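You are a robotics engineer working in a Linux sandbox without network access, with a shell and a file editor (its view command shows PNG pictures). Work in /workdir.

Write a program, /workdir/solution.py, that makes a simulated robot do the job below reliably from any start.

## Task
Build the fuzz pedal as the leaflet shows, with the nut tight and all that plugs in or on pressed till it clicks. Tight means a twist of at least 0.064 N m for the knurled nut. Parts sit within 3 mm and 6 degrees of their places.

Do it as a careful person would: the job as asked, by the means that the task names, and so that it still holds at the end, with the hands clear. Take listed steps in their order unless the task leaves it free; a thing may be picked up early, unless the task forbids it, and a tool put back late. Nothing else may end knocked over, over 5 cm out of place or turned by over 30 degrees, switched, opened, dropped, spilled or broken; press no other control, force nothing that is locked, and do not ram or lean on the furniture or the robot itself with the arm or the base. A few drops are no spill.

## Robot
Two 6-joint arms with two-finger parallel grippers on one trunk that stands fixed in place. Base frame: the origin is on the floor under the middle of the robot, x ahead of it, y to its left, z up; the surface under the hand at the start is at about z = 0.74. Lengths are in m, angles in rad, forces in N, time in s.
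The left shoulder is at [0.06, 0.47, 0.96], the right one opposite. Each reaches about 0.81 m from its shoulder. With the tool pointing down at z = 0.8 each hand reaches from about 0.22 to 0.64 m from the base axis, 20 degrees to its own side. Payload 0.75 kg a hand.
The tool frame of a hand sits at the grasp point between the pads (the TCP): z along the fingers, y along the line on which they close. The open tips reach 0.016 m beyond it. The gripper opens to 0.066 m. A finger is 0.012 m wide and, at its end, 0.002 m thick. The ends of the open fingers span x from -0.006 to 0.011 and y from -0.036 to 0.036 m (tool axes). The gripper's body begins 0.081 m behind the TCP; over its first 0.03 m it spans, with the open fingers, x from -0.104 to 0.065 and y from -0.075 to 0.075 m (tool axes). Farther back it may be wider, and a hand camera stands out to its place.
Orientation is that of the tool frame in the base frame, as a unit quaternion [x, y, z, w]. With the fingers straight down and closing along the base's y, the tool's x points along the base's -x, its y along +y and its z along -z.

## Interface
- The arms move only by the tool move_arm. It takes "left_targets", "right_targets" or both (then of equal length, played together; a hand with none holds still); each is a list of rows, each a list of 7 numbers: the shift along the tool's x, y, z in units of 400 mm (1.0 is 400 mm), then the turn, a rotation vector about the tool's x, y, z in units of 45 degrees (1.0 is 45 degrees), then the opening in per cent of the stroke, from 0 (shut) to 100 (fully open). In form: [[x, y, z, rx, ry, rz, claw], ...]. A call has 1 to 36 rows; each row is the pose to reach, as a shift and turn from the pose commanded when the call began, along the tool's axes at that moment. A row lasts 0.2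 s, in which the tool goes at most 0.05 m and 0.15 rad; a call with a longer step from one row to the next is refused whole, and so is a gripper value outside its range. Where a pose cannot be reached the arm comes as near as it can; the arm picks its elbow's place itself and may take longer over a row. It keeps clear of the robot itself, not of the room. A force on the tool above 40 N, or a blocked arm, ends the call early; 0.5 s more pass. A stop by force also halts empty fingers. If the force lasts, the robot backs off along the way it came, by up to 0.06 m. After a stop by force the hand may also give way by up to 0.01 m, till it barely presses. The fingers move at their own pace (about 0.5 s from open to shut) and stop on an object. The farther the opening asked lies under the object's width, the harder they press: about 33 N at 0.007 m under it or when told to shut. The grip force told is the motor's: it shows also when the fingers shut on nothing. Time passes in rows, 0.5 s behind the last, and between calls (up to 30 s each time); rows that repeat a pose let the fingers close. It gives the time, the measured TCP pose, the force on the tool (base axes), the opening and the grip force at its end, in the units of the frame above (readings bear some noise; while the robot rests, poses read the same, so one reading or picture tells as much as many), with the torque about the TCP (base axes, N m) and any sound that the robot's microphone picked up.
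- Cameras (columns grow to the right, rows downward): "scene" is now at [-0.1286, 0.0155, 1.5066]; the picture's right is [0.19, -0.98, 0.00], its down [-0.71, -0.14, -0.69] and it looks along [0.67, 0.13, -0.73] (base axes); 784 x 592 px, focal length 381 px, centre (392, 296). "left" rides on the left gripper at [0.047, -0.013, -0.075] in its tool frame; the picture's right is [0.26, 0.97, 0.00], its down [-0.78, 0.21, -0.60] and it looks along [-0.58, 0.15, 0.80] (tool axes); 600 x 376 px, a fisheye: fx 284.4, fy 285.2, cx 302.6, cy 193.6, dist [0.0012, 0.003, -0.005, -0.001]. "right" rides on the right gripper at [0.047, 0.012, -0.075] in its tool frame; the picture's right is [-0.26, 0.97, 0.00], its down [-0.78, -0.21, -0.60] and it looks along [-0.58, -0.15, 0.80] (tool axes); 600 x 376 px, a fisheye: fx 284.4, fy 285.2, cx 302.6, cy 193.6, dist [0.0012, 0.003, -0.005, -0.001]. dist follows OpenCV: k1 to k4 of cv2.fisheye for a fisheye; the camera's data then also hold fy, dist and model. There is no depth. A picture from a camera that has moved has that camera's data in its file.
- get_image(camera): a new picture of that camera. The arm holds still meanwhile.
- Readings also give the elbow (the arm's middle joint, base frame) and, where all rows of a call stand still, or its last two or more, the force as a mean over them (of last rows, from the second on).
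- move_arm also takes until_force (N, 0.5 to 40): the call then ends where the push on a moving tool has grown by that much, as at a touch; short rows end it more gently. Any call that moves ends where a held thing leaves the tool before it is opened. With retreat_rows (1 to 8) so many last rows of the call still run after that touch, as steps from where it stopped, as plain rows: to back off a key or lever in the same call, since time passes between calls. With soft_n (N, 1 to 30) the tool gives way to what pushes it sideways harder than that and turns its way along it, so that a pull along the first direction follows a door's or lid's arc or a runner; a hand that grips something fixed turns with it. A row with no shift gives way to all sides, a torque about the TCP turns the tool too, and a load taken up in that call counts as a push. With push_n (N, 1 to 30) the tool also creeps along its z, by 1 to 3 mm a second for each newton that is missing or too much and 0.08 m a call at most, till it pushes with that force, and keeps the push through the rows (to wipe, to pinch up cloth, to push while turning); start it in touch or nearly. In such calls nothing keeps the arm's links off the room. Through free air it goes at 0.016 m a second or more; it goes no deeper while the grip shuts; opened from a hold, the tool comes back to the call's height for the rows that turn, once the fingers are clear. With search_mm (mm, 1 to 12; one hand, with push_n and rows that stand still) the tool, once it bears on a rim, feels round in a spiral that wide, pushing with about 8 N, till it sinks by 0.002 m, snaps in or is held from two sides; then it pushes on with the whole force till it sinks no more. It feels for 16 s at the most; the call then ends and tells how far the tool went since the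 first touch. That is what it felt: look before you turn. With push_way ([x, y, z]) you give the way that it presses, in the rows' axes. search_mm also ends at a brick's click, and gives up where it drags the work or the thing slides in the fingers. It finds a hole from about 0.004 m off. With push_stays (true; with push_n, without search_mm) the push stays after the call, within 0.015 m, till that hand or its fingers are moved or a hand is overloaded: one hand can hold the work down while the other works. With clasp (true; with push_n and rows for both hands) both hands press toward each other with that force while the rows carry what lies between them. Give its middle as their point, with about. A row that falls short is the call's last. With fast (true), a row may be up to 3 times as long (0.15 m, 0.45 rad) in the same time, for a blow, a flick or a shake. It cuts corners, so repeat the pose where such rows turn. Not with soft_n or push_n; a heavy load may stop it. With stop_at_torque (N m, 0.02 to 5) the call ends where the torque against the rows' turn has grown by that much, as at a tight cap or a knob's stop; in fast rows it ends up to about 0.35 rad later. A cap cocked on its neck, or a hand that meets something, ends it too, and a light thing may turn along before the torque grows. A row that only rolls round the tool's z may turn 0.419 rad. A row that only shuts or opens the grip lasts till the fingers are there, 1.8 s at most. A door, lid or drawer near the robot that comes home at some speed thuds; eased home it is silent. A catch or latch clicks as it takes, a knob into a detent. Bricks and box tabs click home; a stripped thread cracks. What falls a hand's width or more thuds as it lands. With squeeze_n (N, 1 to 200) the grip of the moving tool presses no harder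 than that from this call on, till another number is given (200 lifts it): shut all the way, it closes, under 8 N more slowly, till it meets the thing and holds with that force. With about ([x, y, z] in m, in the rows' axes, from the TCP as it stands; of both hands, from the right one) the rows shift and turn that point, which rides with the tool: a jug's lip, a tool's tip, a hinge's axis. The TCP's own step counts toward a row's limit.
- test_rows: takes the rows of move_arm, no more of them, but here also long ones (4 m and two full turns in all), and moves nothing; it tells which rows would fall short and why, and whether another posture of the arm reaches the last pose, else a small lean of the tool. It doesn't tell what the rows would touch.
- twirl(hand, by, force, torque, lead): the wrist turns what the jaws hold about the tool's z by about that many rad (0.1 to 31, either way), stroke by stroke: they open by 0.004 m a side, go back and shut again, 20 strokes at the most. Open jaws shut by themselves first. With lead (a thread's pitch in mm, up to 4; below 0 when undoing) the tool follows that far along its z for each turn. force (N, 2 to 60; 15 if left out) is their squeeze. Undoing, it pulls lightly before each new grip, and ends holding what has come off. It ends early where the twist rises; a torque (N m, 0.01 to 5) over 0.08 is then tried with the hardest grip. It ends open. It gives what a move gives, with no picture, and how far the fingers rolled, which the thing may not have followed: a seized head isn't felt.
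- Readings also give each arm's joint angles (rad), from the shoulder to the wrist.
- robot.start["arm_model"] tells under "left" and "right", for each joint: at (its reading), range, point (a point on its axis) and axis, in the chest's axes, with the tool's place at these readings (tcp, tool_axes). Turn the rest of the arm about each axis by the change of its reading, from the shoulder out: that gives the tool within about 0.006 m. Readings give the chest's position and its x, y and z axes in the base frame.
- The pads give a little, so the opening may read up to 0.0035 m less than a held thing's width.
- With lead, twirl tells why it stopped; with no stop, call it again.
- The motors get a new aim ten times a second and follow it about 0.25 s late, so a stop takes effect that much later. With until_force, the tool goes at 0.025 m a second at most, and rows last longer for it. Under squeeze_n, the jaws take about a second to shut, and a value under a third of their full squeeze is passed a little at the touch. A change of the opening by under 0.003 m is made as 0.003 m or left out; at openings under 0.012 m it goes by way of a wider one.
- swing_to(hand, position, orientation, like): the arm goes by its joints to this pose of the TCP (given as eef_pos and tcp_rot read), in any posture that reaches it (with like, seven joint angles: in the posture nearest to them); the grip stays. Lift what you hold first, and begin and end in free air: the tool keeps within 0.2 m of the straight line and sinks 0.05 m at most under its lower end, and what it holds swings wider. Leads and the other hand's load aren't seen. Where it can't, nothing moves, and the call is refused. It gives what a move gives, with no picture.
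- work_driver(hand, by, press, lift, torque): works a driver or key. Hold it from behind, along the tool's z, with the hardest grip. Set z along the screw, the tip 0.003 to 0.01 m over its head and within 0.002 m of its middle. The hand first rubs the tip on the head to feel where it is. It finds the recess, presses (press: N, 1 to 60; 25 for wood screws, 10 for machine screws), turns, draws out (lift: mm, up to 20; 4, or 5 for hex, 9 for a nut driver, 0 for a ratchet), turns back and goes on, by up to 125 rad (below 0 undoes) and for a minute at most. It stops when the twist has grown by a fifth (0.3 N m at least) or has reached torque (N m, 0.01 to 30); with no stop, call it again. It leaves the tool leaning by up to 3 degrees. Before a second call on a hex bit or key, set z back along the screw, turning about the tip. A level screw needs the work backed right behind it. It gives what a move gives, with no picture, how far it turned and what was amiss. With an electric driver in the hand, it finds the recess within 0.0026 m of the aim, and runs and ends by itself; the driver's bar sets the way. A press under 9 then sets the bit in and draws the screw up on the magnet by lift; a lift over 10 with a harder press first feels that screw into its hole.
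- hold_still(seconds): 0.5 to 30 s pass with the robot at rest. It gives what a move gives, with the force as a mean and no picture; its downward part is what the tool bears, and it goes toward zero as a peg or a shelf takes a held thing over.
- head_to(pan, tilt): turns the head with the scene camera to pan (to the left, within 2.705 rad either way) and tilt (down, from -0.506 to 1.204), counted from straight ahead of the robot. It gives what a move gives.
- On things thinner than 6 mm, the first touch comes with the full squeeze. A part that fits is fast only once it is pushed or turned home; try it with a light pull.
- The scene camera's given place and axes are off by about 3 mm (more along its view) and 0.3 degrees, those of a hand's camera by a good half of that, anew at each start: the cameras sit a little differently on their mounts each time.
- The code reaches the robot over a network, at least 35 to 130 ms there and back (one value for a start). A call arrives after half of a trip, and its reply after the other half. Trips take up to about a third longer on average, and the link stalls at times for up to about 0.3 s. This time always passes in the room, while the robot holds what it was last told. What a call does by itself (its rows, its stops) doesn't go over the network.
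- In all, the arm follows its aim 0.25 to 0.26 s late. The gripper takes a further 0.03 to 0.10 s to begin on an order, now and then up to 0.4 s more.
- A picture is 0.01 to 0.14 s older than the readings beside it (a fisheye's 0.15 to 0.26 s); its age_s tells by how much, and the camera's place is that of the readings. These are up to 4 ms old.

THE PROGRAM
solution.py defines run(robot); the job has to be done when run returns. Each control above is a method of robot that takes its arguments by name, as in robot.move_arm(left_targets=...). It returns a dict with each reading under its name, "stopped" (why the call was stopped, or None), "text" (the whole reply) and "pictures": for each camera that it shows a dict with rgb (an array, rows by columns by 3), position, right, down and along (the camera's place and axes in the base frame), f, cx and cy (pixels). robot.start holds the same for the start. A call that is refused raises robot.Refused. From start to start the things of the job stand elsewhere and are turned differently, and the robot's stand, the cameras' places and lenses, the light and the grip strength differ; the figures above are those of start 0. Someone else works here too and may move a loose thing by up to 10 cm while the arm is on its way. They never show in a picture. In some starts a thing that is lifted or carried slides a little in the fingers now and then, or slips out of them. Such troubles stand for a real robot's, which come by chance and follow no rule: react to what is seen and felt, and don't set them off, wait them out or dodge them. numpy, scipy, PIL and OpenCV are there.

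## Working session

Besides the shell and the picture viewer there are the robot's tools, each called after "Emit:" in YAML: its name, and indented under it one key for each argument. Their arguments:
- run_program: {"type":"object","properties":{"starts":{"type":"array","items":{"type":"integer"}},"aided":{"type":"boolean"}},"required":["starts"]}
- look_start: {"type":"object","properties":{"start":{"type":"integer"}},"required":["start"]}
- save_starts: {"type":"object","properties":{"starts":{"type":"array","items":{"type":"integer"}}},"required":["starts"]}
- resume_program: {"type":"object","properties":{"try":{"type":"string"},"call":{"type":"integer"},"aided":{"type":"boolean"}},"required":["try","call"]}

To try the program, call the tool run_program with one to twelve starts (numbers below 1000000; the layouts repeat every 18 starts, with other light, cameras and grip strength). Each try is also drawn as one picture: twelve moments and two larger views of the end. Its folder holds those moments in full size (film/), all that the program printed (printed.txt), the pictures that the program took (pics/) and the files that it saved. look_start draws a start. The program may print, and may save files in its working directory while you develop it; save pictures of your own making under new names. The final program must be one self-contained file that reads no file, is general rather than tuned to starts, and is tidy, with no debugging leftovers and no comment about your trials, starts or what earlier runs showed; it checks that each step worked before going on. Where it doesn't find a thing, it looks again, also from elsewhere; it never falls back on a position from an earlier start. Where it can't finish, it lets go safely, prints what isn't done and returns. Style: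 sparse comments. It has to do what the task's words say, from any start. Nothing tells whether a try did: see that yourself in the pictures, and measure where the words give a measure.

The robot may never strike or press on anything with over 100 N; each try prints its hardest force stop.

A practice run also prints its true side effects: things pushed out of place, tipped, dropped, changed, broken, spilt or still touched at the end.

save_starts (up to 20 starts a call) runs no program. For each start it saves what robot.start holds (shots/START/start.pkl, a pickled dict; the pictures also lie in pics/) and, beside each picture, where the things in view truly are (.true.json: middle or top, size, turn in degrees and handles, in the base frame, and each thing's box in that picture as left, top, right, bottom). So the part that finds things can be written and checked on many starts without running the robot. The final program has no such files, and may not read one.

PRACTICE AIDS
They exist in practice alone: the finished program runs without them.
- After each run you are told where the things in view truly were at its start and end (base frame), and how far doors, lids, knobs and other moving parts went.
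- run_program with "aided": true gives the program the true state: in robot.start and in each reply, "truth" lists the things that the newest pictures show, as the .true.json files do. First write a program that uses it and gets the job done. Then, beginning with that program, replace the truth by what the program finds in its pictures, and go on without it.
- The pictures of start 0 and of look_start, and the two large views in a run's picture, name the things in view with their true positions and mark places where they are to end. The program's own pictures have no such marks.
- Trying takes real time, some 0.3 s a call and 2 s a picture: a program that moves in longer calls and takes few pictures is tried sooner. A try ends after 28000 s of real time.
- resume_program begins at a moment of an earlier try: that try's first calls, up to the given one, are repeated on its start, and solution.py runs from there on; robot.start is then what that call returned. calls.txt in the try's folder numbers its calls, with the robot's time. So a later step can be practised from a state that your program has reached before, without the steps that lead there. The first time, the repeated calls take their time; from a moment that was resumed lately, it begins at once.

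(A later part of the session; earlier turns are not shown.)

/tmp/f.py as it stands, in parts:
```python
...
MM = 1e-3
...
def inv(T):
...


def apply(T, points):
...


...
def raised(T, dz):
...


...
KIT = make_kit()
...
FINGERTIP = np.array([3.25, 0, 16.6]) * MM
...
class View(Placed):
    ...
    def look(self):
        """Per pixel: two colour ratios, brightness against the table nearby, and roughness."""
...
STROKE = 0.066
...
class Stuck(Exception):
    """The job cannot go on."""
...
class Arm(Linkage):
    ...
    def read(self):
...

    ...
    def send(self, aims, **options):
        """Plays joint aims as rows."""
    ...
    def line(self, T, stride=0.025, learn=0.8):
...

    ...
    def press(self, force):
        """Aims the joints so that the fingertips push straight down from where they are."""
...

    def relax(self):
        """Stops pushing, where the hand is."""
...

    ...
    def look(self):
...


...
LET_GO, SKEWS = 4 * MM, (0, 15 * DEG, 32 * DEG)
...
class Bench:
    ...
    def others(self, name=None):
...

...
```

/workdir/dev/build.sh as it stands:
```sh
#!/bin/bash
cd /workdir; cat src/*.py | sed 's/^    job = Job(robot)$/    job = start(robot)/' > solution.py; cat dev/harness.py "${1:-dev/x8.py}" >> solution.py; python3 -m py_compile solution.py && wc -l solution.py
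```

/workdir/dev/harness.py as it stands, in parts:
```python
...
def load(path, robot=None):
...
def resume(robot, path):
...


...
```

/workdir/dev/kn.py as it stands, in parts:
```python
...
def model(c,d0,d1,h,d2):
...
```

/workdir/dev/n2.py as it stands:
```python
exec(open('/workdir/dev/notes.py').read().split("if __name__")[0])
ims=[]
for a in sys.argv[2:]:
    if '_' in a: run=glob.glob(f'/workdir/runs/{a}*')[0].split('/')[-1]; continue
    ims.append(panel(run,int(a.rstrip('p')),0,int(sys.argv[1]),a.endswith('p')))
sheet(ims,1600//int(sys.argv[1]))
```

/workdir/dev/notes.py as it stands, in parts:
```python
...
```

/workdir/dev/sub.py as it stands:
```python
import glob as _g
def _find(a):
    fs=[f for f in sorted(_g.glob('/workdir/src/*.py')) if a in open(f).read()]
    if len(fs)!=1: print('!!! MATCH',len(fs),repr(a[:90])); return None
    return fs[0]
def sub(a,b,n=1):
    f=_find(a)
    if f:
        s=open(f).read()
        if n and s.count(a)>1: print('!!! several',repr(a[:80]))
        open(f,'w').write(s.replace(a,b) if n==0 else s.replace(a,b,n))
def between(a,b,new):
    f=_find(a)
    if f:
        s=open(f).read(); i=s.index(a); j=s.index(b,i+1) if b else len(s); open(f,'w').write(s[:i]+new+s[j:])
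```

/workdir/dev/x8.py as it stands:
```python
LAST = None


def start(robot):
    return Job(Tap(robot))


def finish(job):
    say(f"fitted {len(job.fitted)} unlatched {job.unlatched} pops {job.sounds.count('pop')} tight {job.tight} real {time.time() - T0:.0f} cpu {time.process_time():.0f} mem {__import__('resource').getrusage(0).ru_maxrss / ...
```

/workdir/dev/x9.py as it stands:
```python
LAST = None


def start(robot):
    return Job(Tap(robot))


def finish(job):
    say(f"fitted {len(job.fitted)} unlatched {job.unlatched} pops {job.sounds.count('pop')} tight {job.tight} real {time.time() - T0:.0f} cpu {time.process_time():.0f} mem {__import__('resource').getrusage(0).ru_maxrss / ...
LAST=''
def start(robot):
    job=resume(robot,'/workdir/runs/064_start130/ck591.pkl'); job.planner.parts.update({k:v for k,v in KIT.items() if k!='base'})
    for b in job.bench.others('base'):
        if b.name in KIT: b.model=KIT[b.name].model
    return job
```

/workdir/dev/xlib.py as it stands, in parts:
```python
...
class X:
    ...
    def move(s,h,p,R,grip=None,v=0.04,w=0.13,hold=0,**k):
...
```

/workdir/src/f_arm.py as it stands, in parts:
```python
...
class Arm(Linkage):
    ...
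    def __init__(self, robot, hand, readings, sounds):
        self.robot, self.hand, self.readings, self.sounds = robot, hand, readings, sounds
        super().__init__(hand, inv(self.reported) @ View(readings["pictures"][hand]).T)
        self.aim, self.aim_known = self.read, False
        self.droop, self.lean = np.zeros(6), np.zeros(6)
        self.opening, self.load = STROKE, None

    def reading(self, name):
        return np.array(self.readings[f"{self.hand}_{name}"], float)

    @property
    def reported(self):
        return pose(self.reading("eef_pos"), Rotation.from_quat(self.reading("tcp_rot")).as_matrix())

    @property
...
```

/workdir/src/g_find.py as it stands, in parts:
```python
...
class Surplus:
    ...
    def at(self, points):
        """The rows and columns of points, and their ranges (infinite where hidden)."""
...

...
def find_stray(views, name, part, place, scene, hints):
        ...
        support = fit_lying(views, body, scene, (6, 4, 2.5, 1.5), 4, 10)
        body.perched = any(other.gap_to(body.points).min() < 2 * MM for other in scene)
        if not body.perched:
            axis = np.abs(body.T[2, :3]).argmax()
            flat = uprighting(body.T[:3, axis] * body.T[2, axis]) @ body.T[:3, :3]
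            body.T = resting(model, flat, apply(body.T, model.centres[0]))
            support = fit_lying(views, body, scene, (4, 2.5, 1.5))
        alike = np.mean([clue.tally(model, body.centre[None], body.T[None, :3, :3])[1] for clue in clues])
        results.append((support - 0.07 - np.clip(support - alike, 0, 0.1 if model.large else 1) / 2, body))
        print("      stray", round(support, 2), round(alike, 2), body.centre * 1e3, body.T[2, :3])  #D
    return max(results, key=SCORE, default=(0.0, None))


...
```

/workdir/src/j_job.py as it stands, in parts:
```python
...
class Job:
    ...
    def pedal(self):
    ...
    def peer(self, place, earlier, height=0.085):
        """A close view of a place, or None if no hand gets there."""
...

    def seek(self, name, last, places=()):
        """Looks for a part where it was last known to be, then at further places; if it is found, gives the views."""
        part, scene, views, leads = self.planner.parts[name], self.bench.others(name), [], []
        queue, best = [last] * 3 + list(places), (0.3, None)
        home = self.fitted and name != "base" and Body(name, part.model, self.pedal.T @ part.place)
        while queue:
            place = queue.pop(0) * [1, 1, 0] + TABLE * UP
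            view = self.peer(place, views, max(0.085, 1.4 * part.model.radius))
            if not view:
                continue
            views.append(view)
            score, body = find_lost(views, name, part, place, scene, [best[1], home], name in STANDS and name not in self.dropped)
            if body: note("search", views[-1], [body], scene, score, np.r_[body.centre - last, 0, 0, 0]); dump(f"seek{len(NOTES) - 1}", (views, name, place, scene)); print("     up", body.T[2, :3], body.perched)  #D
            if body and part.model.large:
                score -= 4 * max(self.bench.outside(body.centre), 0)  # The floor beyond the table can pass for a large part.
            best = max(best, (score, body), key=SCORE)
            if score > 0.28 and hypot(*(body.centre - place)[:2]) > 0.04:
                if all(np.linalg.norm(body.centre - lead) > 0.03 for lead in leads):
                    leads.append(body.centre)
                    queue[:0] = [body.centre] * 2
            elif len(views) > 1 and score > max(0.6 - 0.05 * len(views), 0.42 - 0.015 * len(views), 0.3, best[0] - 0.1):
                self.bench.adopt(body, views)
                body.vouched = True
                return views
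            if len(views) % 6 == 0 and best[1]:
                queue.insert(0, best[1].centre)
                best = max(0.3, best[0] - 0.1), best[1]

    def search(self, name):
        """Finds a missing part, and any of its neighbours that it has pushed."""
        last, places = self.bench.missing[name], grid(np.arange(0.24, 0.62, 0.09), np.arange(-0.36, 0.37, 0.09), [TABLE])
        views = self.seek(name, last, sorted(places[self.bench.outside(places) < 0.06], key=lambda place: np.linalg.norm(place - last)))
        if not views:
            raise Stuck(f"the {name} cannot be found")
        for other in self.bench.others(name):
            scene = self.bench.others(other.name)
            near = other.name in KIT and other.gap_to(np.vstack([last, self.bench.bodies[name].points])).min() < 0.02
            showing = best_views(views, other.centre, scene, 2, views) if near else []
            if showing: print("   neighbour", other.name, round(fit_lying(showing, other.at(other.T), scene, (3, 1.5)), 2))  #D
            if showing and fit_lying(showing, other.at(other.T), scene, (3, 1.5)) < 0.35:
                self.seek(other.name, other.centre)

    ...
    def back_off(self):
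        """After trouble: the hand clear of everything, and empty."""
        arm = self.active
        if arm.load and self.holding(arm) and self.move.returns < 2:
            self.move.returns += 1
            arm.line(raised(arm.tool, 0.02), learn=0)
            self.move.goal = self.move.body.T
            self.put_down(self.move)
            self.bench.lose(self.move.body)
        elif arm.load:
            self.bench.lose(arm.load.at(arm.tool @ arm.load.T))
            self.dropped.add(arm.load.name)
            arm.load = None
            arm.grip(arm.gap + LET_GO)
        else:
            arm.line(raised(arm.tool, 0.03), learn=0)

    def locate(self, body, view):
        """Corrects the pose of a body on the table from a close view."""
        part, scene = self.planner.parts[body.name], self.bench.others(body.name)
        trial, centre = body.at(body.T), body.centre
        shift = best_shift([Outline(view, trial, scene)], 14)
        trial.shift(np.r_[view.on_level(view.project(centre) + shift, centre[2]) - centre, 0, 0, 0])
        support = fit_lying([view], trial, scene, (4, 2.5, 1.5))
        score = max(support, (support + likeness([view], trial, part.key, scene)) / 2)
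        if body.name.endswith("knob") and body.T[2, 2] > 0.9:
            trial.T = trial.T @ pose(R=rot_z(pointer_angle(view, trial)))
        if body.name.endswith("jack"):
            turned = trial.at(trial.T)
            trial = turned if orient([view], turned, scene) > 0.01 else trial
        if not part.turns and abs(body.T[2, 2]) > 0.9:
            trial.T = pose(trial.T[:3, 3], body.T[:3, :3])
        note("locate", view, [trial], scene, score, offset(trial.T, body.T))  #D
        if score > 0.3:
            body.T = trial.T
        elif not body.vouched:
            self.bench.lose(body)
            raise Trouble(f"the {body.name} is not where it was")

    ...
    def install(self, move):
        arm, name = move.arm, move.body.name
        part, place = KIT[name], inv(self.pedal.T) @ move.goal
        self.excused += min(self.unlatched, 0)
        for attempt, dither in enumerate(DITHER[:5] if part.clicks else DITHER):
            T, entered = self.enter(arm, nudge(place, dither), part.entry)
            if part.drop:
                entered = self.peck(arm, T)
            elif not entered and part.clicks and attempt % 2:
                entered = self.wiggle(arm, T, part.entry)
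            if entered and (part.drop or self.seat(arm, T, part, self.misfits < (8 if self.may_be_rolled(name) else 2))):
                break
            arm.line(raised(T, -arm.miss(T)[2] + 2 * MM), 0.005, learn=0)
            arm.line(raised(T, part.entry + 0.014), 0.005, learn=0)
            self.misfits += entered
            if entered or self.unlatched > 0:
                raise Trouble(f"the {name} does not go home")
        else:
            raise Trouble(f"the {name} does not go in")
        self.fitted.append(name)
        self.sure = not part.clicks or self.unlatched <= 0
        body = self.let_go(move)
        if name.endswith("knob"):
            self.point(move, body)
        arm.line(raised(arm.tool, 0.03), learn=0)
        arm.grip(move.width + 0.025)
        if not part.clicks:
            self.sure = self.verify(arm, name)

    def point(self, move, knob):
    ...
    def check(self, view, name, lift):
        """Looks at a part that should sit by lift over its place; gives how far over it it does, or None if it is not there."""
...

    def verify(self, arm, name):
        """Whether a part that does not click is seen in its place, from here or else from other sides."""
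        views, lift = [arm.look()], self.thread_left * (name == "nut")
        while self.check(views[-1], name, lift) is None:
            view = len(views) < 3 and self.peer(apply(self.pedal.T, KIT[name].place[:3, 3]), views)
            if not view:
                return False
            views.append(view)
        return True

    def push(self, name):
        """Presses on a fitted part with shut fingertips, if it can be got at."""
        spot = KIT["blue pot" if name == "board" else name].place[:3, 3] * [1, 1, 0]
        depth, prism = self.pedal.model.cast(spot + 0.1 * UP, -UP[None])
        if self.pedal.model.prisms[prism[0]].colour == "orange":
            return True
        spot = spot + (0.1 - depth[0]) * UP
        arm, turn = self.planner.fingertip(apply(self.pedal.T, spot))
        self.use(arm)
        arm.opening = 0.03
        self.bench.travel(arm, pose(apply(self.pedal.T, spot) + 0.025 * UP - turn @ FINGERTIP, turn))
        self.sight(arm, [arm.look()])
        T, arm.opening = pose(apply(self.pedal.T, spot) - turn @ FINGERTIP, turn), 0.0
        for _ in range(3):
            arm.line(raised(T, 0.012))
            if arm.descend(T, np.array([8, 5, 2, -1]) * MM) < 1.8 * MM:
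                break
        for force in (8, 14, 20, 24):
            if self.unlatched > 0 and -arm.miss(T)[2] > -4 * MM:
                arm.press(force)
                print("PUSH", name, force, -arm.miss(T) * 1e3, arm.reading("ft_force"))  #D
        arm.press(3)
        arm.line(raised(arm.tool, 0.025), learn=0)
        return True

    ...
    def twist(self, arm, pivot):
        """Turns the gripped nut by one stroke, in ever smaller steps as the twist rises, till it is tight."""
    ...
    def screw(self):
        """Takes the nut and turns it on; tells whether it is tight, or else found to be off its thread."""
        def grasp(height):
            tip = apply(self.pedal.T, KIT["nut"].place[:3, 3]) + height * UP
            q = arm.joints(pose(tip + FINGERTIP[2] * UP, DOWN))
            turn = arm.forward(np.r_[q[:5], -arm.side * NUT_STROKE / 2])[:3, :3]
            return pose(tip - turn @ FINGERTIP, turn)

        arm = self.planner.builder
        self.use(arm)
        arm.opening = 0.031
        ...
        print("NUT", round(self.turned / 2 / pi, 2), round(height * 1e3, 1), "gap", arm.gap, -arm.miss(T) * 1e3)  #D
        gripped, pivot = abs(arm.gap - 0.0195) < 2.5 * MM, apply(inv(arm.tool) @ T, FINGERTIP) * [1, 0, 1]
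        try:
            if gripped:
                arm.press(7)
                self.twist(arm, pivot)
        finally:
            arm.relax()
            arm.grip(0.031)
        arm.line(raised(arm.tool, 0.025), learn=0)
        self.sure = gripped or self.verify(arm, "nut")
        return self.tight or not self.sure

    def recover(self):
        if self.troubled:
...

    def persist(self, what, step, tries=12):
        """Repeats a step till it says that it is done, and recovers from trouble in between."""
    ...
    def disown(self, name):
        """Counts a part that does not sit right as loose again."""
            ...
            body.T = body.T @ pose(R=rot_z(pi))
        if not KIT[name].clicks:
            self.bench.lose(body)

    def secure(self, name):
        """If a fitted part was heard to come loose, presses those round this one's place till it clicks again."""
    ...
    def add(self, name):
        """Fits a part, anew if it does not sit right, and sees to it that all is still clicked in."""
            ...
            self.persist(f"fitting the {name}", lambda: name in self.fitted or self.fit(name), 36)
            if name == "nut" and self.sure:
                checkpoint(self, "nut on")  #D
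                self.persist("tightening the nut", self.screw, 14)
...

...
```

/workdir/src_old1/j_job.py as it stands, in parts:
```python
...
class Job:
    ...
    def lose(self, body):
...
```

```bash
cd /workdir && export OMP_NUM_THREADS=1 && python3 dev/n2.py 400 066_start108 154 155 156p 157p 158p 159 161 164; grep -A4 "^NUT 5.25" runs/066_start115/log.txt | cut -c1-220;  awk '/===== battery/,/===== board/' runs/066_start115/log.txt | grep -v "unmoved\|straddle\|stray\|  up \|orient" | cut -c1-120 | head -70
```

```text
NUT 5.25 2.1 gap 0.0192 [ 0.24 -0.32  0.87]
   twists [ 0.05  0.01  0.04  0.05  0.04  0.05  0.02  0.01  0.03 -0.01  0.02 -0.02  0.02  0.06  0.04 -0.    0.01  0.02  0.03  0.04  0.04  0.02  0.03  0.05  0.03  0.06  0.01  0.    0.01  0.02  0.01  0.03  0.01
  0.07  0.02  0.04  0.1   0.12  0.14  0.16] 0.0192
  note 172 sight base score 0.51 d [ 1.61 -0.54  0.76] [ 0.54 -0.08 -0.12]
PUSH switch 8 [-1.16 -0.76  0.46] [-0.3  0.8 13.4]
===== battery
  note 3 locate battery score 0.73 d [-1.97 -0.31 -0.02] [ 0.53  0.18 -0.05]
take left battery miss [ 3.62 -1.35  3.8 ] tilt 27
gap 0.0248 0.026000000000000002 32.7 miss [ 3.62 -1.35  3.8 ]
  note 4 inspect True battery score 0.58 d [ 0.44 -0.05  0.06] [-0.09 -0.54  0.11]
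   slid? 0.3 0.67 [-0.07 -0.03  2.11  0.43 -2.83  0.05]
  note 5 inspect True battery score 0.67 d [-0.07 -0.03  2.11] [ 0.43 -2.83  0.05]
put [-1.04  0.31  0.44] [ 0.7 -0.2  2.2] tilt 29
let go 0.0358 0.0
  note 6 locate battery score 0.67 d [-0.3   0.88 -0.22] [-0.13 -0.3  -0.7 ]
take left battery miss [-0.17  0.11  0.41] tilt 0
gap 0.0248 0.026000000000000002 33.3 miss [-0.17  0.11  0.41]
  note 7 inspect True battery score 0.44 d [ 0.13 -0.04  0.03] [ 0.02  0.15 -0.26]
  note 8 inspect True battery score 0.64 d [-0.01  0.01  0.  ] [ 0.08 -0.13 -0.25]
  note 9 sight base score 0.76 d [-0.07  1.14  1.07] [-0.    0.18 -0.15]
      load on pedal [ 2.01 -1.13 17.93 -0.01 -0.32  0.26]
  note 10 inspect True battery score 0.60 d [-0.02 -0.   -0.01] [-0.03 -0.01 -0.19]
  note 11 sight base score 0.73 d [ 0.11  0.2  -0.15] [-0.11 -0.13  0.01]
      load on pedal [-0.49  1.51 13.37  0.12  0.04 -0.08]
ABOVE [ 0.57 -0.93  8.25]
ENTER -1.0 [ 0.68 -1.3   4.9 ] [0.  2.1 8.6]
PRESS 8 [ 0.55 -1.11  3.5 ] [-0.4  0.5 10. ]
PRESS 14 [ 0.57 -1.14  3.21] [ 1.1 -2.1 16.8]
PRESS 20 [ 0.59 -1.08  3.02] [ 1.7 -3.5 22.5]
PRESS 26 [ 0.49 -1.12  2.53] [ 0.8 -1.2 25.4]
Trouble with fitting the battery: the battery does not go home
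  note 12 inspect True battery score 0.33 d [-1.35  0.07 -0.02] [ 0.05 -1.25 -0.73]
put [-1.53  1.4  -1.34] [-3.8  4.9  3. ] tilt 1
let go 0.0358 0.0
  note 13 search battery score 0.61 d [ 0.62 -0.92 -0.09] [0. 0. 0.]
  note 14 search battery score 0.58 d [ 0.65 -1.04 -0.16] [0. 0. 0.]
  note 15 locate battery score 0.61 d [-0.13 -0.13 -0.11] [ 0.14 -0.41 -0.38]
take left battery miss [-1.25  0.43  0.58] tilt 1
gap 0.0248 0.026000000000000002 32.7 miss [-1.25  0.43  0.58]
  note 16 inspect True battery score 0.45 d [-0.35 -0.08  0.01] [-0.06 -0.13 -0.42]
  note 17 inspect True battery score 0.57 d [-0.04  0.06 -0.02] [-0.13 -0.19 -0.37]
  note 18 sight base score 0.75 d [ 0.05 -0.18 -0.04] [-0.02 -0.05 -0.05]
      load on pedal [-4.34 -2.08 16.67  0.06  0.45 -0.76]
  note 19 inspect True battery score 0.58 d [-0.04  0.05 -0.01] [-0.12 -0.22 -0.43]
  note 20 sight base score 0.76 d [ 0.   -0.32  0.42] [0.05 0.08 0.04]
      load on pedal [ 3.06  2.05 15.09  0.07 -0.75  0.29]
ABOVE [ 0.76 -1.13  8.  ]
ENTER -1.0 [ 0.7  -0.93  3.88] [-1.1  1.   7.2]
PRESS 8 [ 0.59 -0.83  3.38] [-0.9  0.1 10.8]
PRESS 14 [ 0.59 -0.53  2.88] [ 0.3 -0.7 16.3]
PRESS 20 [ 0.6  -0.47  2.69] [ 1.2 -2.8 22.3]
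PRESS 26 [ 0.67 -0.73  1.98] [ 1.9 -2.9 24. ]
Trouble with fitting the battery: the battery does not go home
  note 21 inspect True battery score 0.35 d [-1.47  0.03 -0.02] [ 0.06 -0.95 -0.43]
put [-1.2   0.42 -2.02] [-4.1  5.2  5.8] tilt 1
let go 0.0358 0.1
  note 22 search battery score 0.60 d [0.75 0.36 0.24] [0. 0. 0.]
  note 23 search battery score 0.62 d [0.73 0.24 0.3 ] [0. 0. 0.]
  note 24 locate battery score 0.65 d [-0.23 -0.03 -0.12] [ 0.63  0.12 -0.24]
take left battery miss [1.1  0.79 0.91] tilt 0
gap 0.0248 0.026000000000000002 32.9 miss [1.1  0.79 0.91]
  note 25 inspect True battery score 0.42 d [ 0.12 -0.06  0.04] [ 0.08  0.02 -0.27]
  note 26 inspect True battery score 0.57 d [-0.01 -0.01  0.01] [-0.01  0.02 -0.34]
  note 27 sight base score 0.75 d [-0.16  0.42 -0.29] [ 0.09 -0.09  0.02]
      load on pedal [-2.68 -0.16 17.03  0.27  0.28  0.2 ]
  note 28 inspect True battery score 0.60 d [-0.06  0.    0.  ] [ 0.04 -0.19 -0.34]
  note 29 sight base score 0.72 d [-0.03 -0.41 -0.14] [-0.21  0.12 -0.05]
      load on pedal [ 2.05  0.7  14.89  0.16 -0.47  0.15]
ABOVE [0.42 0.27 6.6 ]
ENTER -1.0 [ 0.26 -0.14  2.09] [-1.2  3.4  6.2]
PRESS 8 [ 0.15 -0.14  1.69] [-0.4 -0.1 11. ]
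   [173 move_arm] heard: snap
PRESS 14 [-0.12  0.18  0.56] [ 2.2 -3.  14.8]
let go 0.0358 0.1
== checkpoint 178 battery t=317.5 real=426
```

View /workdir/pics/m.png

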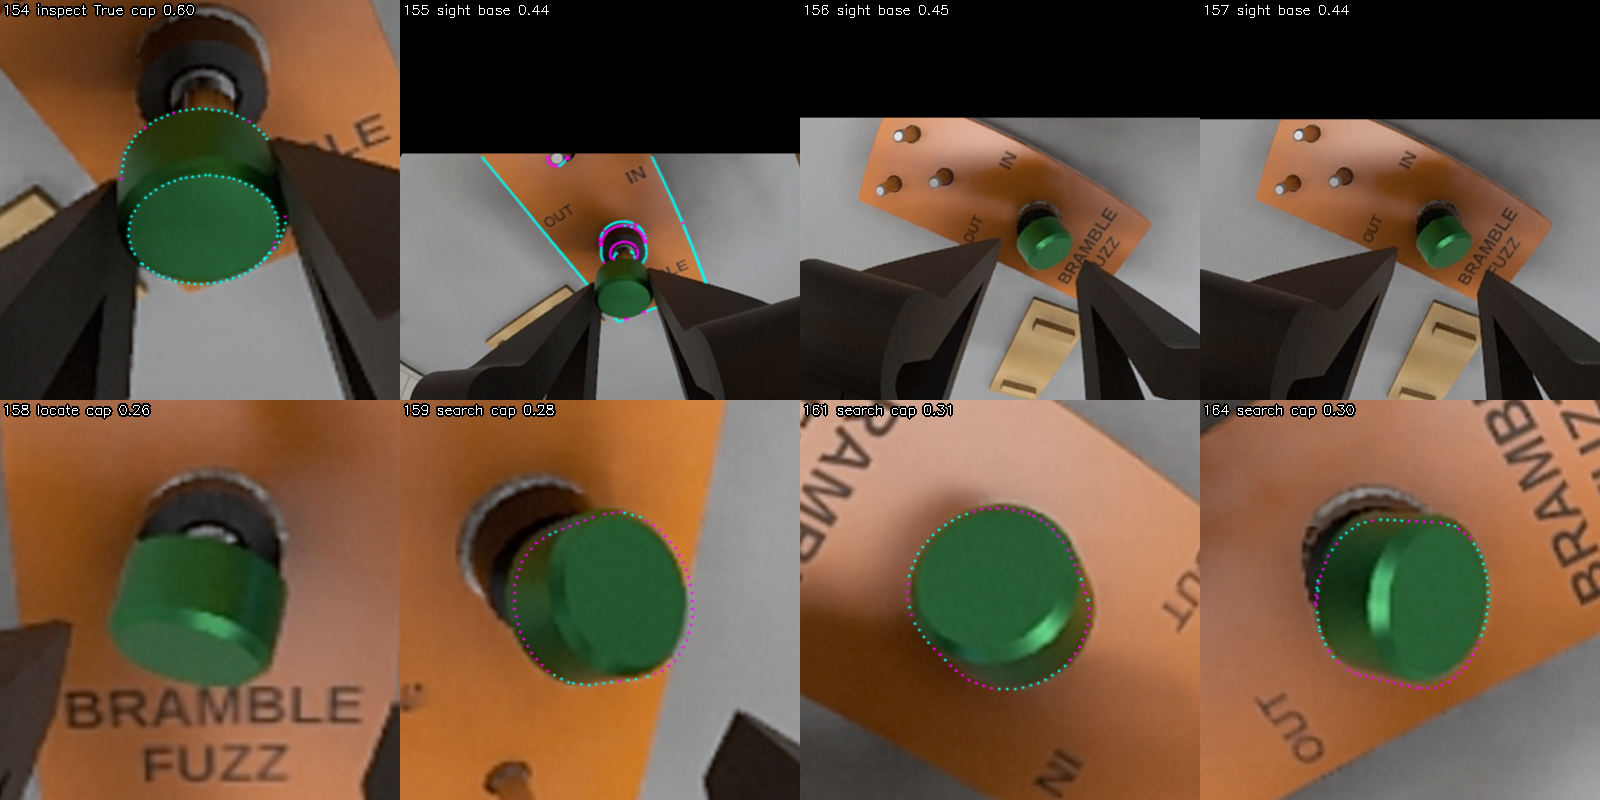

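```bash
cd /workdir && export OMP_NUM_THREADS=1 && awk '/DISOWN cap/,0' runs/066_start108/log.txt | cut -c1-120 | head -44; ls runs/066_start108/seek*; grep -c . runs/066_start108/calls.txt
```

```text
DISOWN cap
  note 158 locate cap score 0.26 d [1.15 0.91 0.01] [0. 0. 0.]
Trouble with fitting the cap: the cap is not where it was
      stray 0.66 0.04 [345.61  71.04 798.94] [-0.6  -0.35 -0.72]
      stray 0.29 0.11 [346.74  72.09 798.79] [-0.96 -0.14  0.23]
      stray 0.26 0.1 [345.72  71.01 797.95] [ 0.42  0.79 -0.44]
      stray 0.28 0.11 [346.98  72.41 800.36] [-0.94 -0.2  -0.28]
      stray 0.44 0.04 [344.94  70.46 798.75] [-0.93 -0.33  0.17]
      stray 0.31 0.16 [347.36  72.17 799.21] [ 0.41 -0.89  0.21]
      stray 0.33 -0.06 [344.39  70.23 799.25] [-0.13 -0.09  0.99]
  note 159 search cap score 0.28 d [2.06 1.31 1.05] [0. 0. 0.]
     up [-0.6  -0.35 -0.72] True
      stray 0.65 -0.06 [345.84  71.57 799.24] [-0.68  0.22  0.7 ]
      stray 0.64 -0.02 [345.82  71.56 799.32] [-0.69 -0.18  0.7 ]
      stray 0.22 0.04 [346.96  71.82 799.17] [-0.81 -0.47  0.36]
      stray 0.65 -0.02 [345.84  71.55 799.27] [ 0.01 -0.72  0.7 ]
      stray 0.28 0.05 [346.49  72.35 800.15] [-0.57 -0.78  0.24]
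      stray 0.44 -0.01 [345.59  71.69 800.05] [0.52 0.58 0.63]
      stray 0.35 -0.09 [344.93  70.77 798.97] [-0.14 -0.23  0.96]
  note 160 search cap score 0.25 d [2.3  1.82 1.37] [0. 0. 0.]
     up [ 0.01 -0.72  0.7 ] True
      stray 0.6 0.04 [345.33  72.22 799.56] [-0.43 -0.57  0.7 ]
      stray 0.66 0.07 [344.68  71.72 798.91] [-0.65  0.27 -0.71]
      stray 0.65 0.12 [344.66  71.72 798.95] [-0.3   0.64 -0.71]
      stray 0.41 0.08 [345.16  73.26 800.26] [ 0.55 -0.69  0.46]
      stray 0.35 0.19 [348.02  72.6  799.11] [-0.99 -0.08  0.14]
      stray 0.58 0.05 [345.36  72.23 799.6 ] [ 0.62 -0.35  0.7 ]
      stray 0.39 0.11 [345.06  71.44 799.58] [-0.13 -0.21  0.97]
  note 161 search cap score 0.31 d [1.12 1.99 1.06] [0. 0. 0.]
     up [-0.3   0.64 -0.71] True
      stray 0.51 0.02 [345.93  71.4  799.01] [ 0.52 -0.5   0.69]
      stray 0.36 0.12 [346.69  72.38 797.56] [-0.26  0.87 -0.43]
      stray 0.3 0.11 [346.24  72.89 798.82] [ 0.29  0.82 -0.49]
      stray 0.65 0.06 [345.58  70.97 798.72] [ 0.68  0.27 -0.68]
      stray 0.29 0.13 [346.97  72.31 798.87] [-0.25  0.8  -0.55]
      stray 0.38 0.02 [346.    71.54 799.77] [ 0.57  0.37 -0.73]
  note 162 search cap score 0.28 d [2.03 1.24 0.83] [0. 0. 0.]
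     up [ 0.68  0.27 -0.68] True
      stray 0.34 0.05 [346.95  73.49 801.44] [-0.91  0.16  0.38]
      stray 0.64 -0.0 [345.84  71.58 799.19] [-0.54  0.47  0.7 ]
      stray 0.64 -0.04 [345.67  71.5  799.81] [-0.73  0.06  0.68]
      stray 0.7 -0.02 [345.5   70.99 799.33] [ 0.17 -0.68 -0.71]
      stray 0.7 -0.03 [345.45  71.03 799.41] [ 0.01 -0.71 -0.7 ]
      stray 0.31 0.02 [346.94  73.   801.34] [ 0.83 -0.34  0.44]
runs/066_start108/seek159.pkl
runs/066_start108/seek16.pkl
runs/066_start108/seek160.pkl
runs/066_start108/seek161.pkl
runs/066_start108/seek162.pkl
runs/066_start108/seek163.pkl
runs/066_start108/seek164.pkl
runs/066_start108/seek165.pkl
runs/066_start108/seek166.pkl
runs/066_start108/seek167.pkl
runs/066_start108/seek168.pkl
runs/066_start108/seek169.pkl
runs/066_start108/seek17.pkl
runs/066_start108/seek170.pkl
runs/066_start108/seek171.pkl
runs/066_start108/seek172.pkl
runs/066_start108/seek173.pkl
runs/066_start108/seek7.pkl
runs/066_start108/seek8.pkl
966
```

```bash
cd /workdir && export OMP_NUM_THREADS=1 && cat > dev/p1.py <<'EOF'
exec(open('/workdir/dev/sub.py').read())
sub('''        results.append((support - 0.07 - np.clip(support - alike, 0, 0.1 if model.large else 1) / 2, body))''',
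'''        alike += 0.3 * body.perched  # What it lies on shades and tints it.
        results.append((support - 0.07 - np.clip(support - alike, 0, 0.1 if model.large else 1) / 2, body))''')
sub('''    def seek(self, name, last, places=()):''','''    def seek(self, name, last, places=(), lenience=0.0):''')
sub('''            elif len(views) > 1 and score > max(0.6 - 0.05 * len(views), 0.42 - 0.015 * len(views), 0.3, best[0] - 0.1):''',
'''            elif len(views) > 1 and score > max(max(0.6 - 0.05 * len(views), 0.42 - 0.015 * len(views), 0.3) - lenience, best[0] - 0.1):''')
sub('''        if not views:
            raise Stuck(f"the {name} cannot be found")''','''        views = views or self.seek(name, last, [last] * 6, lenience=0.1)
        if not views:
            raise Stuck(f"the {name} cannot be found")''')
sub('''        self.lean = np.zeros(6)
        self.send([self.read + self.droop] * 2)

    def grip(self, opening):
        self.opening = min(opening, STROKE)
        self.send([self.aim] * 2)
''','''        self.lean = np.zeros(6)
        with suppress(Trouble):
            self.send([self.read + self.droop] * 2)

    def grip(self, opening):
        self.opening = min(opening, STROKE)
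        for _ in range(3):
            with suppress(Trouble):
                return self.send([self.aim] * 2)
''')
between('''        elif arm.load:
            self.bench.lose(arm.load.at(arm.tool @ arm.load.T))''','''    def locate(self''','''            return
        if arm.load:
            self.bench.lose(arm.load.at(arm.tool @ arm.load.T))
            self.dropped.add(arm.load.name)
            arm.load = None
        if not arm.opening:
            arm.relax()
            arm.grip(arm.gap + LET_GO)
        with suppress(Trouble):
            arm.line(raised(arm.tool, 0.03), learn=0)

''')
sub('''        self.sure = not part.clicks or self.unlatched <= 0
''','''        self.sure = self.unlatched <= 0
''')
sub('''        arm.grip(move.width + 0.025)
        if not part.clicks:
            self.sure = self.verify(arm, name)
''','''        arm.grip(move.width + 0.025)
''')
between('''    def verify(self, arm, name):''','''    def push(self''','''    def verify(self, name):
        """Settles whether a part that does not click sits in its place, by a look from here or else from other sides."""
        view, views = self.active.look(), []
        while view and self.check(view, name, self.thread_left * (name == "nut")) is None:
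            views.append(view)
            view = len(views) < 3 and self.peer(apply(self.pedal.T, KIT[name].place[:3, 3]), views)
        self.sure = bool(view)
        return True

''')
between('''        gripped, pivot = abs(arm.gap - 0.0195)''','''    def recover(self''','''        gripped, pivot = abs(arm.gap - 0.0195) < 2.5 * MM, apply(inv(arm.tool) @ T, FINGERTIP) * [1, 0, 1]
        if gripped:
            arm.press(7)
            self.twist(arm, pivot)
        arm.relax()
        arm.grip(0.031)
        arm.line(raised(arm.tool, 0.025), learn=0)
        if not gripped:
            self.verify("nut")
        return self.tight or not self.sure

''')
sub('''            if name == "nut" and self.sure:
''','''            if not KIT[name].clicks:
                self.persist(f"checking the {name}", lambda: self.verify(name))
            if name == "nut" and self.sure:
''')
EOF
python3 dev/p1.py; sed -n '/def back_off/,/def locate/p' src/j_job.py; grep -n "checkpoint" runs/066_start108/log.txt | tail -2; awk '$1>880' runs/066_start108/calls.txt | grep -n get_image | head -5;  awk '$1>770 && $1<860' runs/066_start108/calls.txt | tr '\n' ';' | sed 's/ s / /g; s/move_arm/m/g'
```

```text
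    def back_off(self):
        """After trouble: the hand clear of everything, and empty."""
        arm = self.active
        if arm.load and self.holding(arm) and self.move.returns < 2:
            self.move.returns += 1
            arm.line(raised(arm.tool, 0.02), learn=0)
            self.move.goal = self.move.body.T
            self.put_down(self.move)
            self.bench.lose(self.move.body)
            return
        if arm.load:
            self.bench.lose(arm.load.at(arm.tool @ arm.load.T))
            self.dropped.add(arm.load.name)
            arm.load = None
        if not arm.opening:
            arm.relax()
            arm.grip(arm.gap + LET_GO)
        with suppress(Trouble):
            arm.line(raised(arm.tool, 0.03), learn=0)

    def locate(self, body, view):
458:== checkpoint 582 nut on t=924.3 real=773
507:== checkpoint 804 nut t=1286.6 real=1019
1:881 1447.2 s get_image
3:883 1453.4 s get_image
5:885 1457.7 s get_image
8:888 1468.5 s get_image
10:890 1477.4 s get_image
771 1239.3 m;772 1244.3 m;773 1249.1 m;774 1249.2 get_image;775 1250.6 m;776 1252.1 m;777 1253.3 m;778 1254.5 m;779 1255.7 m;780 1256.9 m;781 1258.1 m;782 1259.7 m;783 1260.7 m;784 1261.7 m;785 1262.7 m;786 1263.8 m;787 1264.8 m;788 1265.8 m;789 1266.8 m;790 1267.8 m;791 1268.8 m;792 1269.8 m;793 1271.0 m;794 1274.1 m;795 1274.2 get_image;796 1275.7 m;797 1276.9 m;798 1278.1 m;799 1279.3 m;800 1280.5 m;801 1282.2 m;802 1283.8 m;803 1285.4 m;804 1286.6 m;805 1291.0 m;806 1295.0 m;807 1295.1 get_image;808 1296.4 m;809 1297.6 m;810 1298.8 m;811 1300.0 m;812 1300.1 get_image;813 1305.6 m;814 1305.7 get_image;815 1307.3 m;816 1307.4 get_image;817 1308.9 m;818 1310.3 m;819 1311.3 m;820 1312.9 m;821 1314.5 m;822 1316.2 m;823 1317.8 m;824 1319.4 m;825 1320.4 m;826 1321.6 m;827 1322.8 m;828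 1324.0 m;829 1329.3 m;830 1333.6 m;831 1333.7 get_image;832 1335.0 m;833 1336.2 m;834 1337.5 m;835 1338.7 m;836 1340.1 m;837 1341.7 m;838 1343.3 m;839 1344.9 m;840 1346.5 m;841 1348.2 m;842 1349.4 m;843 1350.8 m;844 1351.0 get_image;845 1352.5 m;846 1353.7 m;847 1354.9 m;848 1356.1 m;849 1357.5 m;850 1359.1 m;851 1360.8 m;852 1362.4 m;853 1364.0 m;854 1365.6 m;855 1366.8 m;856 1370.3 m;857 1370.4 get_image;858 1371.7 m;859 1375.0 m;
```

```bash
cd /workdir && (cat dev/x8.py; cat <<'EOT'
LAST='cap'
def start(robot):
    job=resume(robot,'/workdir/runs/066_start108/ck804.pkl'); job.planner.parts.update({k:v for k,v in KIT.items() if k!='base'})
    for b in job.bench.others('base'):
        if b.name in KIT: b.model=KIT[b.name].model
    job.arms[0].readings.update(robot.start)
    a=job.active; a.aim,a.aim_known,a.opening=a.read,False,0.0
    job.pedal.T=load('/workdir/runs/066_start108/note157.pkl')[2][0].T
    del job.bench.bodies['cap']; job.fitted.append('cap'); job.disown('cap')
    return job
EOT
) > dev/x9.py; dev/build.sh dev/x9.py
```

```text
2687 solution.py
```

Emit:
resume_program:
  try: "runs/066_start108"
  call: 855

```text
start 108: the program ran to its end; ended at 1551 s after 98 calls; force stops 0; side effects: none; picture: runs/067_start108/film.png
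truly, at the start (base frame, m): pedal base middle [0.441, 0.007, 0.75], turned -79.0 degrees; pedal cover middle [0.431, -0.1, 0.755], turned -86.0 degrees; switch washer middle [0.564, -0.158, 0.754], turned -86.0 degrees; circuit board middle [0.467, 0.1, 0.756], turned -98.0 degrees; pedal battery middle [0.597, 0.282, 0.748], turned -66.0 degrees; transistor middle [0.553, 0.138, 0.745], turned -74.0 degrees; transistor middle [0.325, 0.175, 0.745], turned 33.0 degrees; white jack socket middle [0.444, 0.162, 0.747], turned -116.0 degrees; black jack socket middle [0.609, 0.182, 0.747], turned -76.0 degrees; red potentiometer middle [0.49, 0.297, 0.748], turned 168.0 degrees; yellow potentiometer middle [0.601, 0.013, 0.748], turned -77.0 degrees; blue potentiometer middle [0.442, 0.202, 0.748], turned 172.0 degrees; foot switch middle [0.288, 0.092, 0.748], turned 58.0 degrees; knurled nut middle [0.436, -0.19, 0.744], turned -104.0 degrees; red knob middle [0.567, -0.034, 0.748], turned 116.0 degrees; yellow knob middle [0.386, -0.247, 0.748], turned 43.0 degrees
truly, at the end (base frame, m): pedal base middle [0.337, 0.05, 0.75], turned 166.0 degrees; pedal cover middle [0.337, 0.05, 0.76], turned 166.0 degrees; switch washer middle [0.342, 0.072, 0.776], turned -40.0 degrees; red potentiometer middle [0.337, -0.006, 0.773], turned 76.0 degrees; yellow potentiometer middle [0.311, 0.0, 0.773], turned 76.0 degrees; blue potentiometer middle [0.33, 0.021, 0.773], turned 76.0 degrees; knurled nut middle [0.342, 0.071, 0.782], turned -53.0 degrees; red knob middle [0.567, -0.034, 0.748], turned 116.0 degrees; yellow knob middle [0.386, -0.247, 0.748], turned 43.0 degrees; blue knob middle [0.378, -0.186, 0.748], turned 32.0 degrees; switch topper middle [0.342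, 0.071, 0.797], turned 171.0 degrees; thumb nut middle [0.424, 0.652, 0.906], turned -90.0 degrees; black block middle [0.409, -0.413, 0.795], turned -90.0 degrees; red block middle [0.337, -0.485, 0.783], turned -86.0 degrees; teal block middle [0.409, -0.485, 0.77], turned -94.0 degrees; yellow block middle [0.337, -0.413, 0.758], turned -89.0 degrees
fitted 14 unlatched 0 pops 6 tight True real 728 cpu 15 mem 229
```

```bash
cd /workdir && grep -v "unmoved\|straddle\|stray\|ENTER" runs/067_start108/log.txt | cut -c1-130 | head -70
```

```text
===== cap
  note 0 locate cap score 0.26 d [1.   1.11 0.03] [0. 0. 0.]
Trouble with fitting the cap: the cap is not where it was
  note 1 search cap score 0.34 d [1.8  2.38 1.33] [0. 0. 0.]
     up [0.71 0.09 0.7 ] True
  note 2 search cap score 0.37 d [1.03 2.04 0.83] [0. 0. 0.]
     up [-0.64 -0.33 -0.7 ] True
  note 3 search cap score 0.44 d [1.06 1.94 0.74] [0. 0. 0.]
     up [-0.68 -0.19 -0.71] True
   neighbour base 0.61
  note 4 locate cap score 0.61 d [0.9  0.28 0.11] [-0.34  0.14  2.29]
   [824 move_arm] heard: pop
take left cap miss [-0.67 -0.25  1.47] tilt 21
gap 0.0207 0.021 29.0 miss [-0.67 -0.25  1.47]
  note 5 inspect True cap score 0.42 d [ 0.25 -0.1   0.04] [-0.01 -0.02  0.22]
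  note 6 inspect True cap score 0.38 d [0.04 0.   0.03] [-0.02 -0.06  0.05]
put [ 0.19 -0.77 -0.73] [-4.3  4.4  4.9] tilt 29
let go 0.0317 0.0
  note 7 search cap score 0.40 d [ 0.99  0.5  -0.06] [0. 0. 0.]
     up [-1. -0. -0.] False
  note 8 search cap score 0.47 d [ 0.6   0.95 -0.  ] [0. 0. 0.]
     up [-1.    0.   -0.01] False
  note 9 search cap score 0.51 d [0.64 0.84 0.17] [0. 0. 0.]
     up [-1. -0. -0.] False
  note 10 sight base score 0.56 d [-0.82  1.31 -0.4 ] [ 0.59 -0.    0.38]
PUSH switch 8 [-0.48  0.88  0.07] [ 2.5 -2.9 12.9]
   [847 move_arm] heard: snap
PUSH switch 14 [-0.36  0.94 -0.02] [ 2.8 -2.8 18.7]
  note 11 locate cap score 0.58 d [ 0.72 -0.34  0.  ] [-0.46 -0.73 -0.19]
take left cap miss [ 0.58 -1.29  1.1 ] tilt 20
gap 0.0207 0.021 29.2 miss [ 0.58 -1.29  1.1 ]
  note 12 inspect True cap score 0.41 d [0.39 0.05 0.04] [-0.01 -0.58  0.22]
  note 13 inspect True cap score 0.55 d [0.03 0.01 0.04] [-0.04 -0.34  0.13]
put [ 1.35 -1.69 -0.36] [-5.6  4.6  7.7] tilt 53
let go 0.0317 0.1
      orient cap [-0.   -0.01]
  note 14 search cap score 0.59 d [0.67 1.3  0.02] [0. 0. 0.]
     up [0.01 0.01 1.  ] False
      orient cap [-0.   -0.11]
  note 15 search cap score 0.66 d [0.26 0.48 0.12] [0. 0. 0.]
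     up [0.01 0.   1.  ] False
  note 16 locate cap score 0.59 d [-0.17 -0.22  0.17] [0. 0. 0.]
take left cap miss [ 1.67 -0.13  2.52] tilt 0
gap 0.0207 0.021 29.2 miss [ 1.67 -0.13  2.52]
  note 17 inspect True cap score 0.51 d [-0.12 -0.18 -0.02] [0.17 0.33 0.05]
  note 18 inspect True cap score 0.33 d [-0.12  0.04 -0.11] [0.09 0.03 0.  ]
  note 19 sight base score 0.52 d [-0.08  0.22 -0.61] [-0.44 -0.21 -0.24]
      load on pedal [ 2.41  0.09 19.65 -1.1  -0.61  0.18]
   slid? 0.28 0.38 [ 0.76 -0.2  -1.73  0.06  0.6   2.42]
  note 20 inspect True cap score 0.28 d [-0.03  0.05 -0.05] [ 0.08  0.12 -0.01]
  note 21 sight base score 0.56 d [-0.1  -0.08  0.49] [0.44 0.02 0.03]
      load on pedal [-0.68  0.15 14.75  0.38  0.1   0.03]
ABOVE [ 0.24 -0.87  7.58]
PRESS 8 [ 0.   -0.18  1.21] [ 0.  -0.2 11. ]
PRESS 14 [-0.19 -0.13 -0.46] [ 3.  -3.7 15.1]
   [885 move_arm] heard: pop
PRESS 20 [ 0.2   0.86 -5.64] [ 3.9 -6.2 19.1]
let go 0.0317 0.0
  note 22 sight base score 0.52 d [0.38 0.03 0.62] [-0.36 -0.32  0.16]
PUSH cap 8 [ 0.11 -0.25  0.05] [ 0.5 -1.1 13.5]
   [899 move_arm] heard: snap, snap
PUSH cap 14 [ 0.1  -0.05 -0.94] [-0.4  1.4 18.4]
== checkpoint 901 cap t=1547.1 real=727
```

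```bash
cd /workdir && dev/build.sh && python3 dev/final.py /tmp/f.py
```

```text
2677 solution.py
undefined set()
2505 lines; longest 144 ; prints [2379, 2456, 2503]
```

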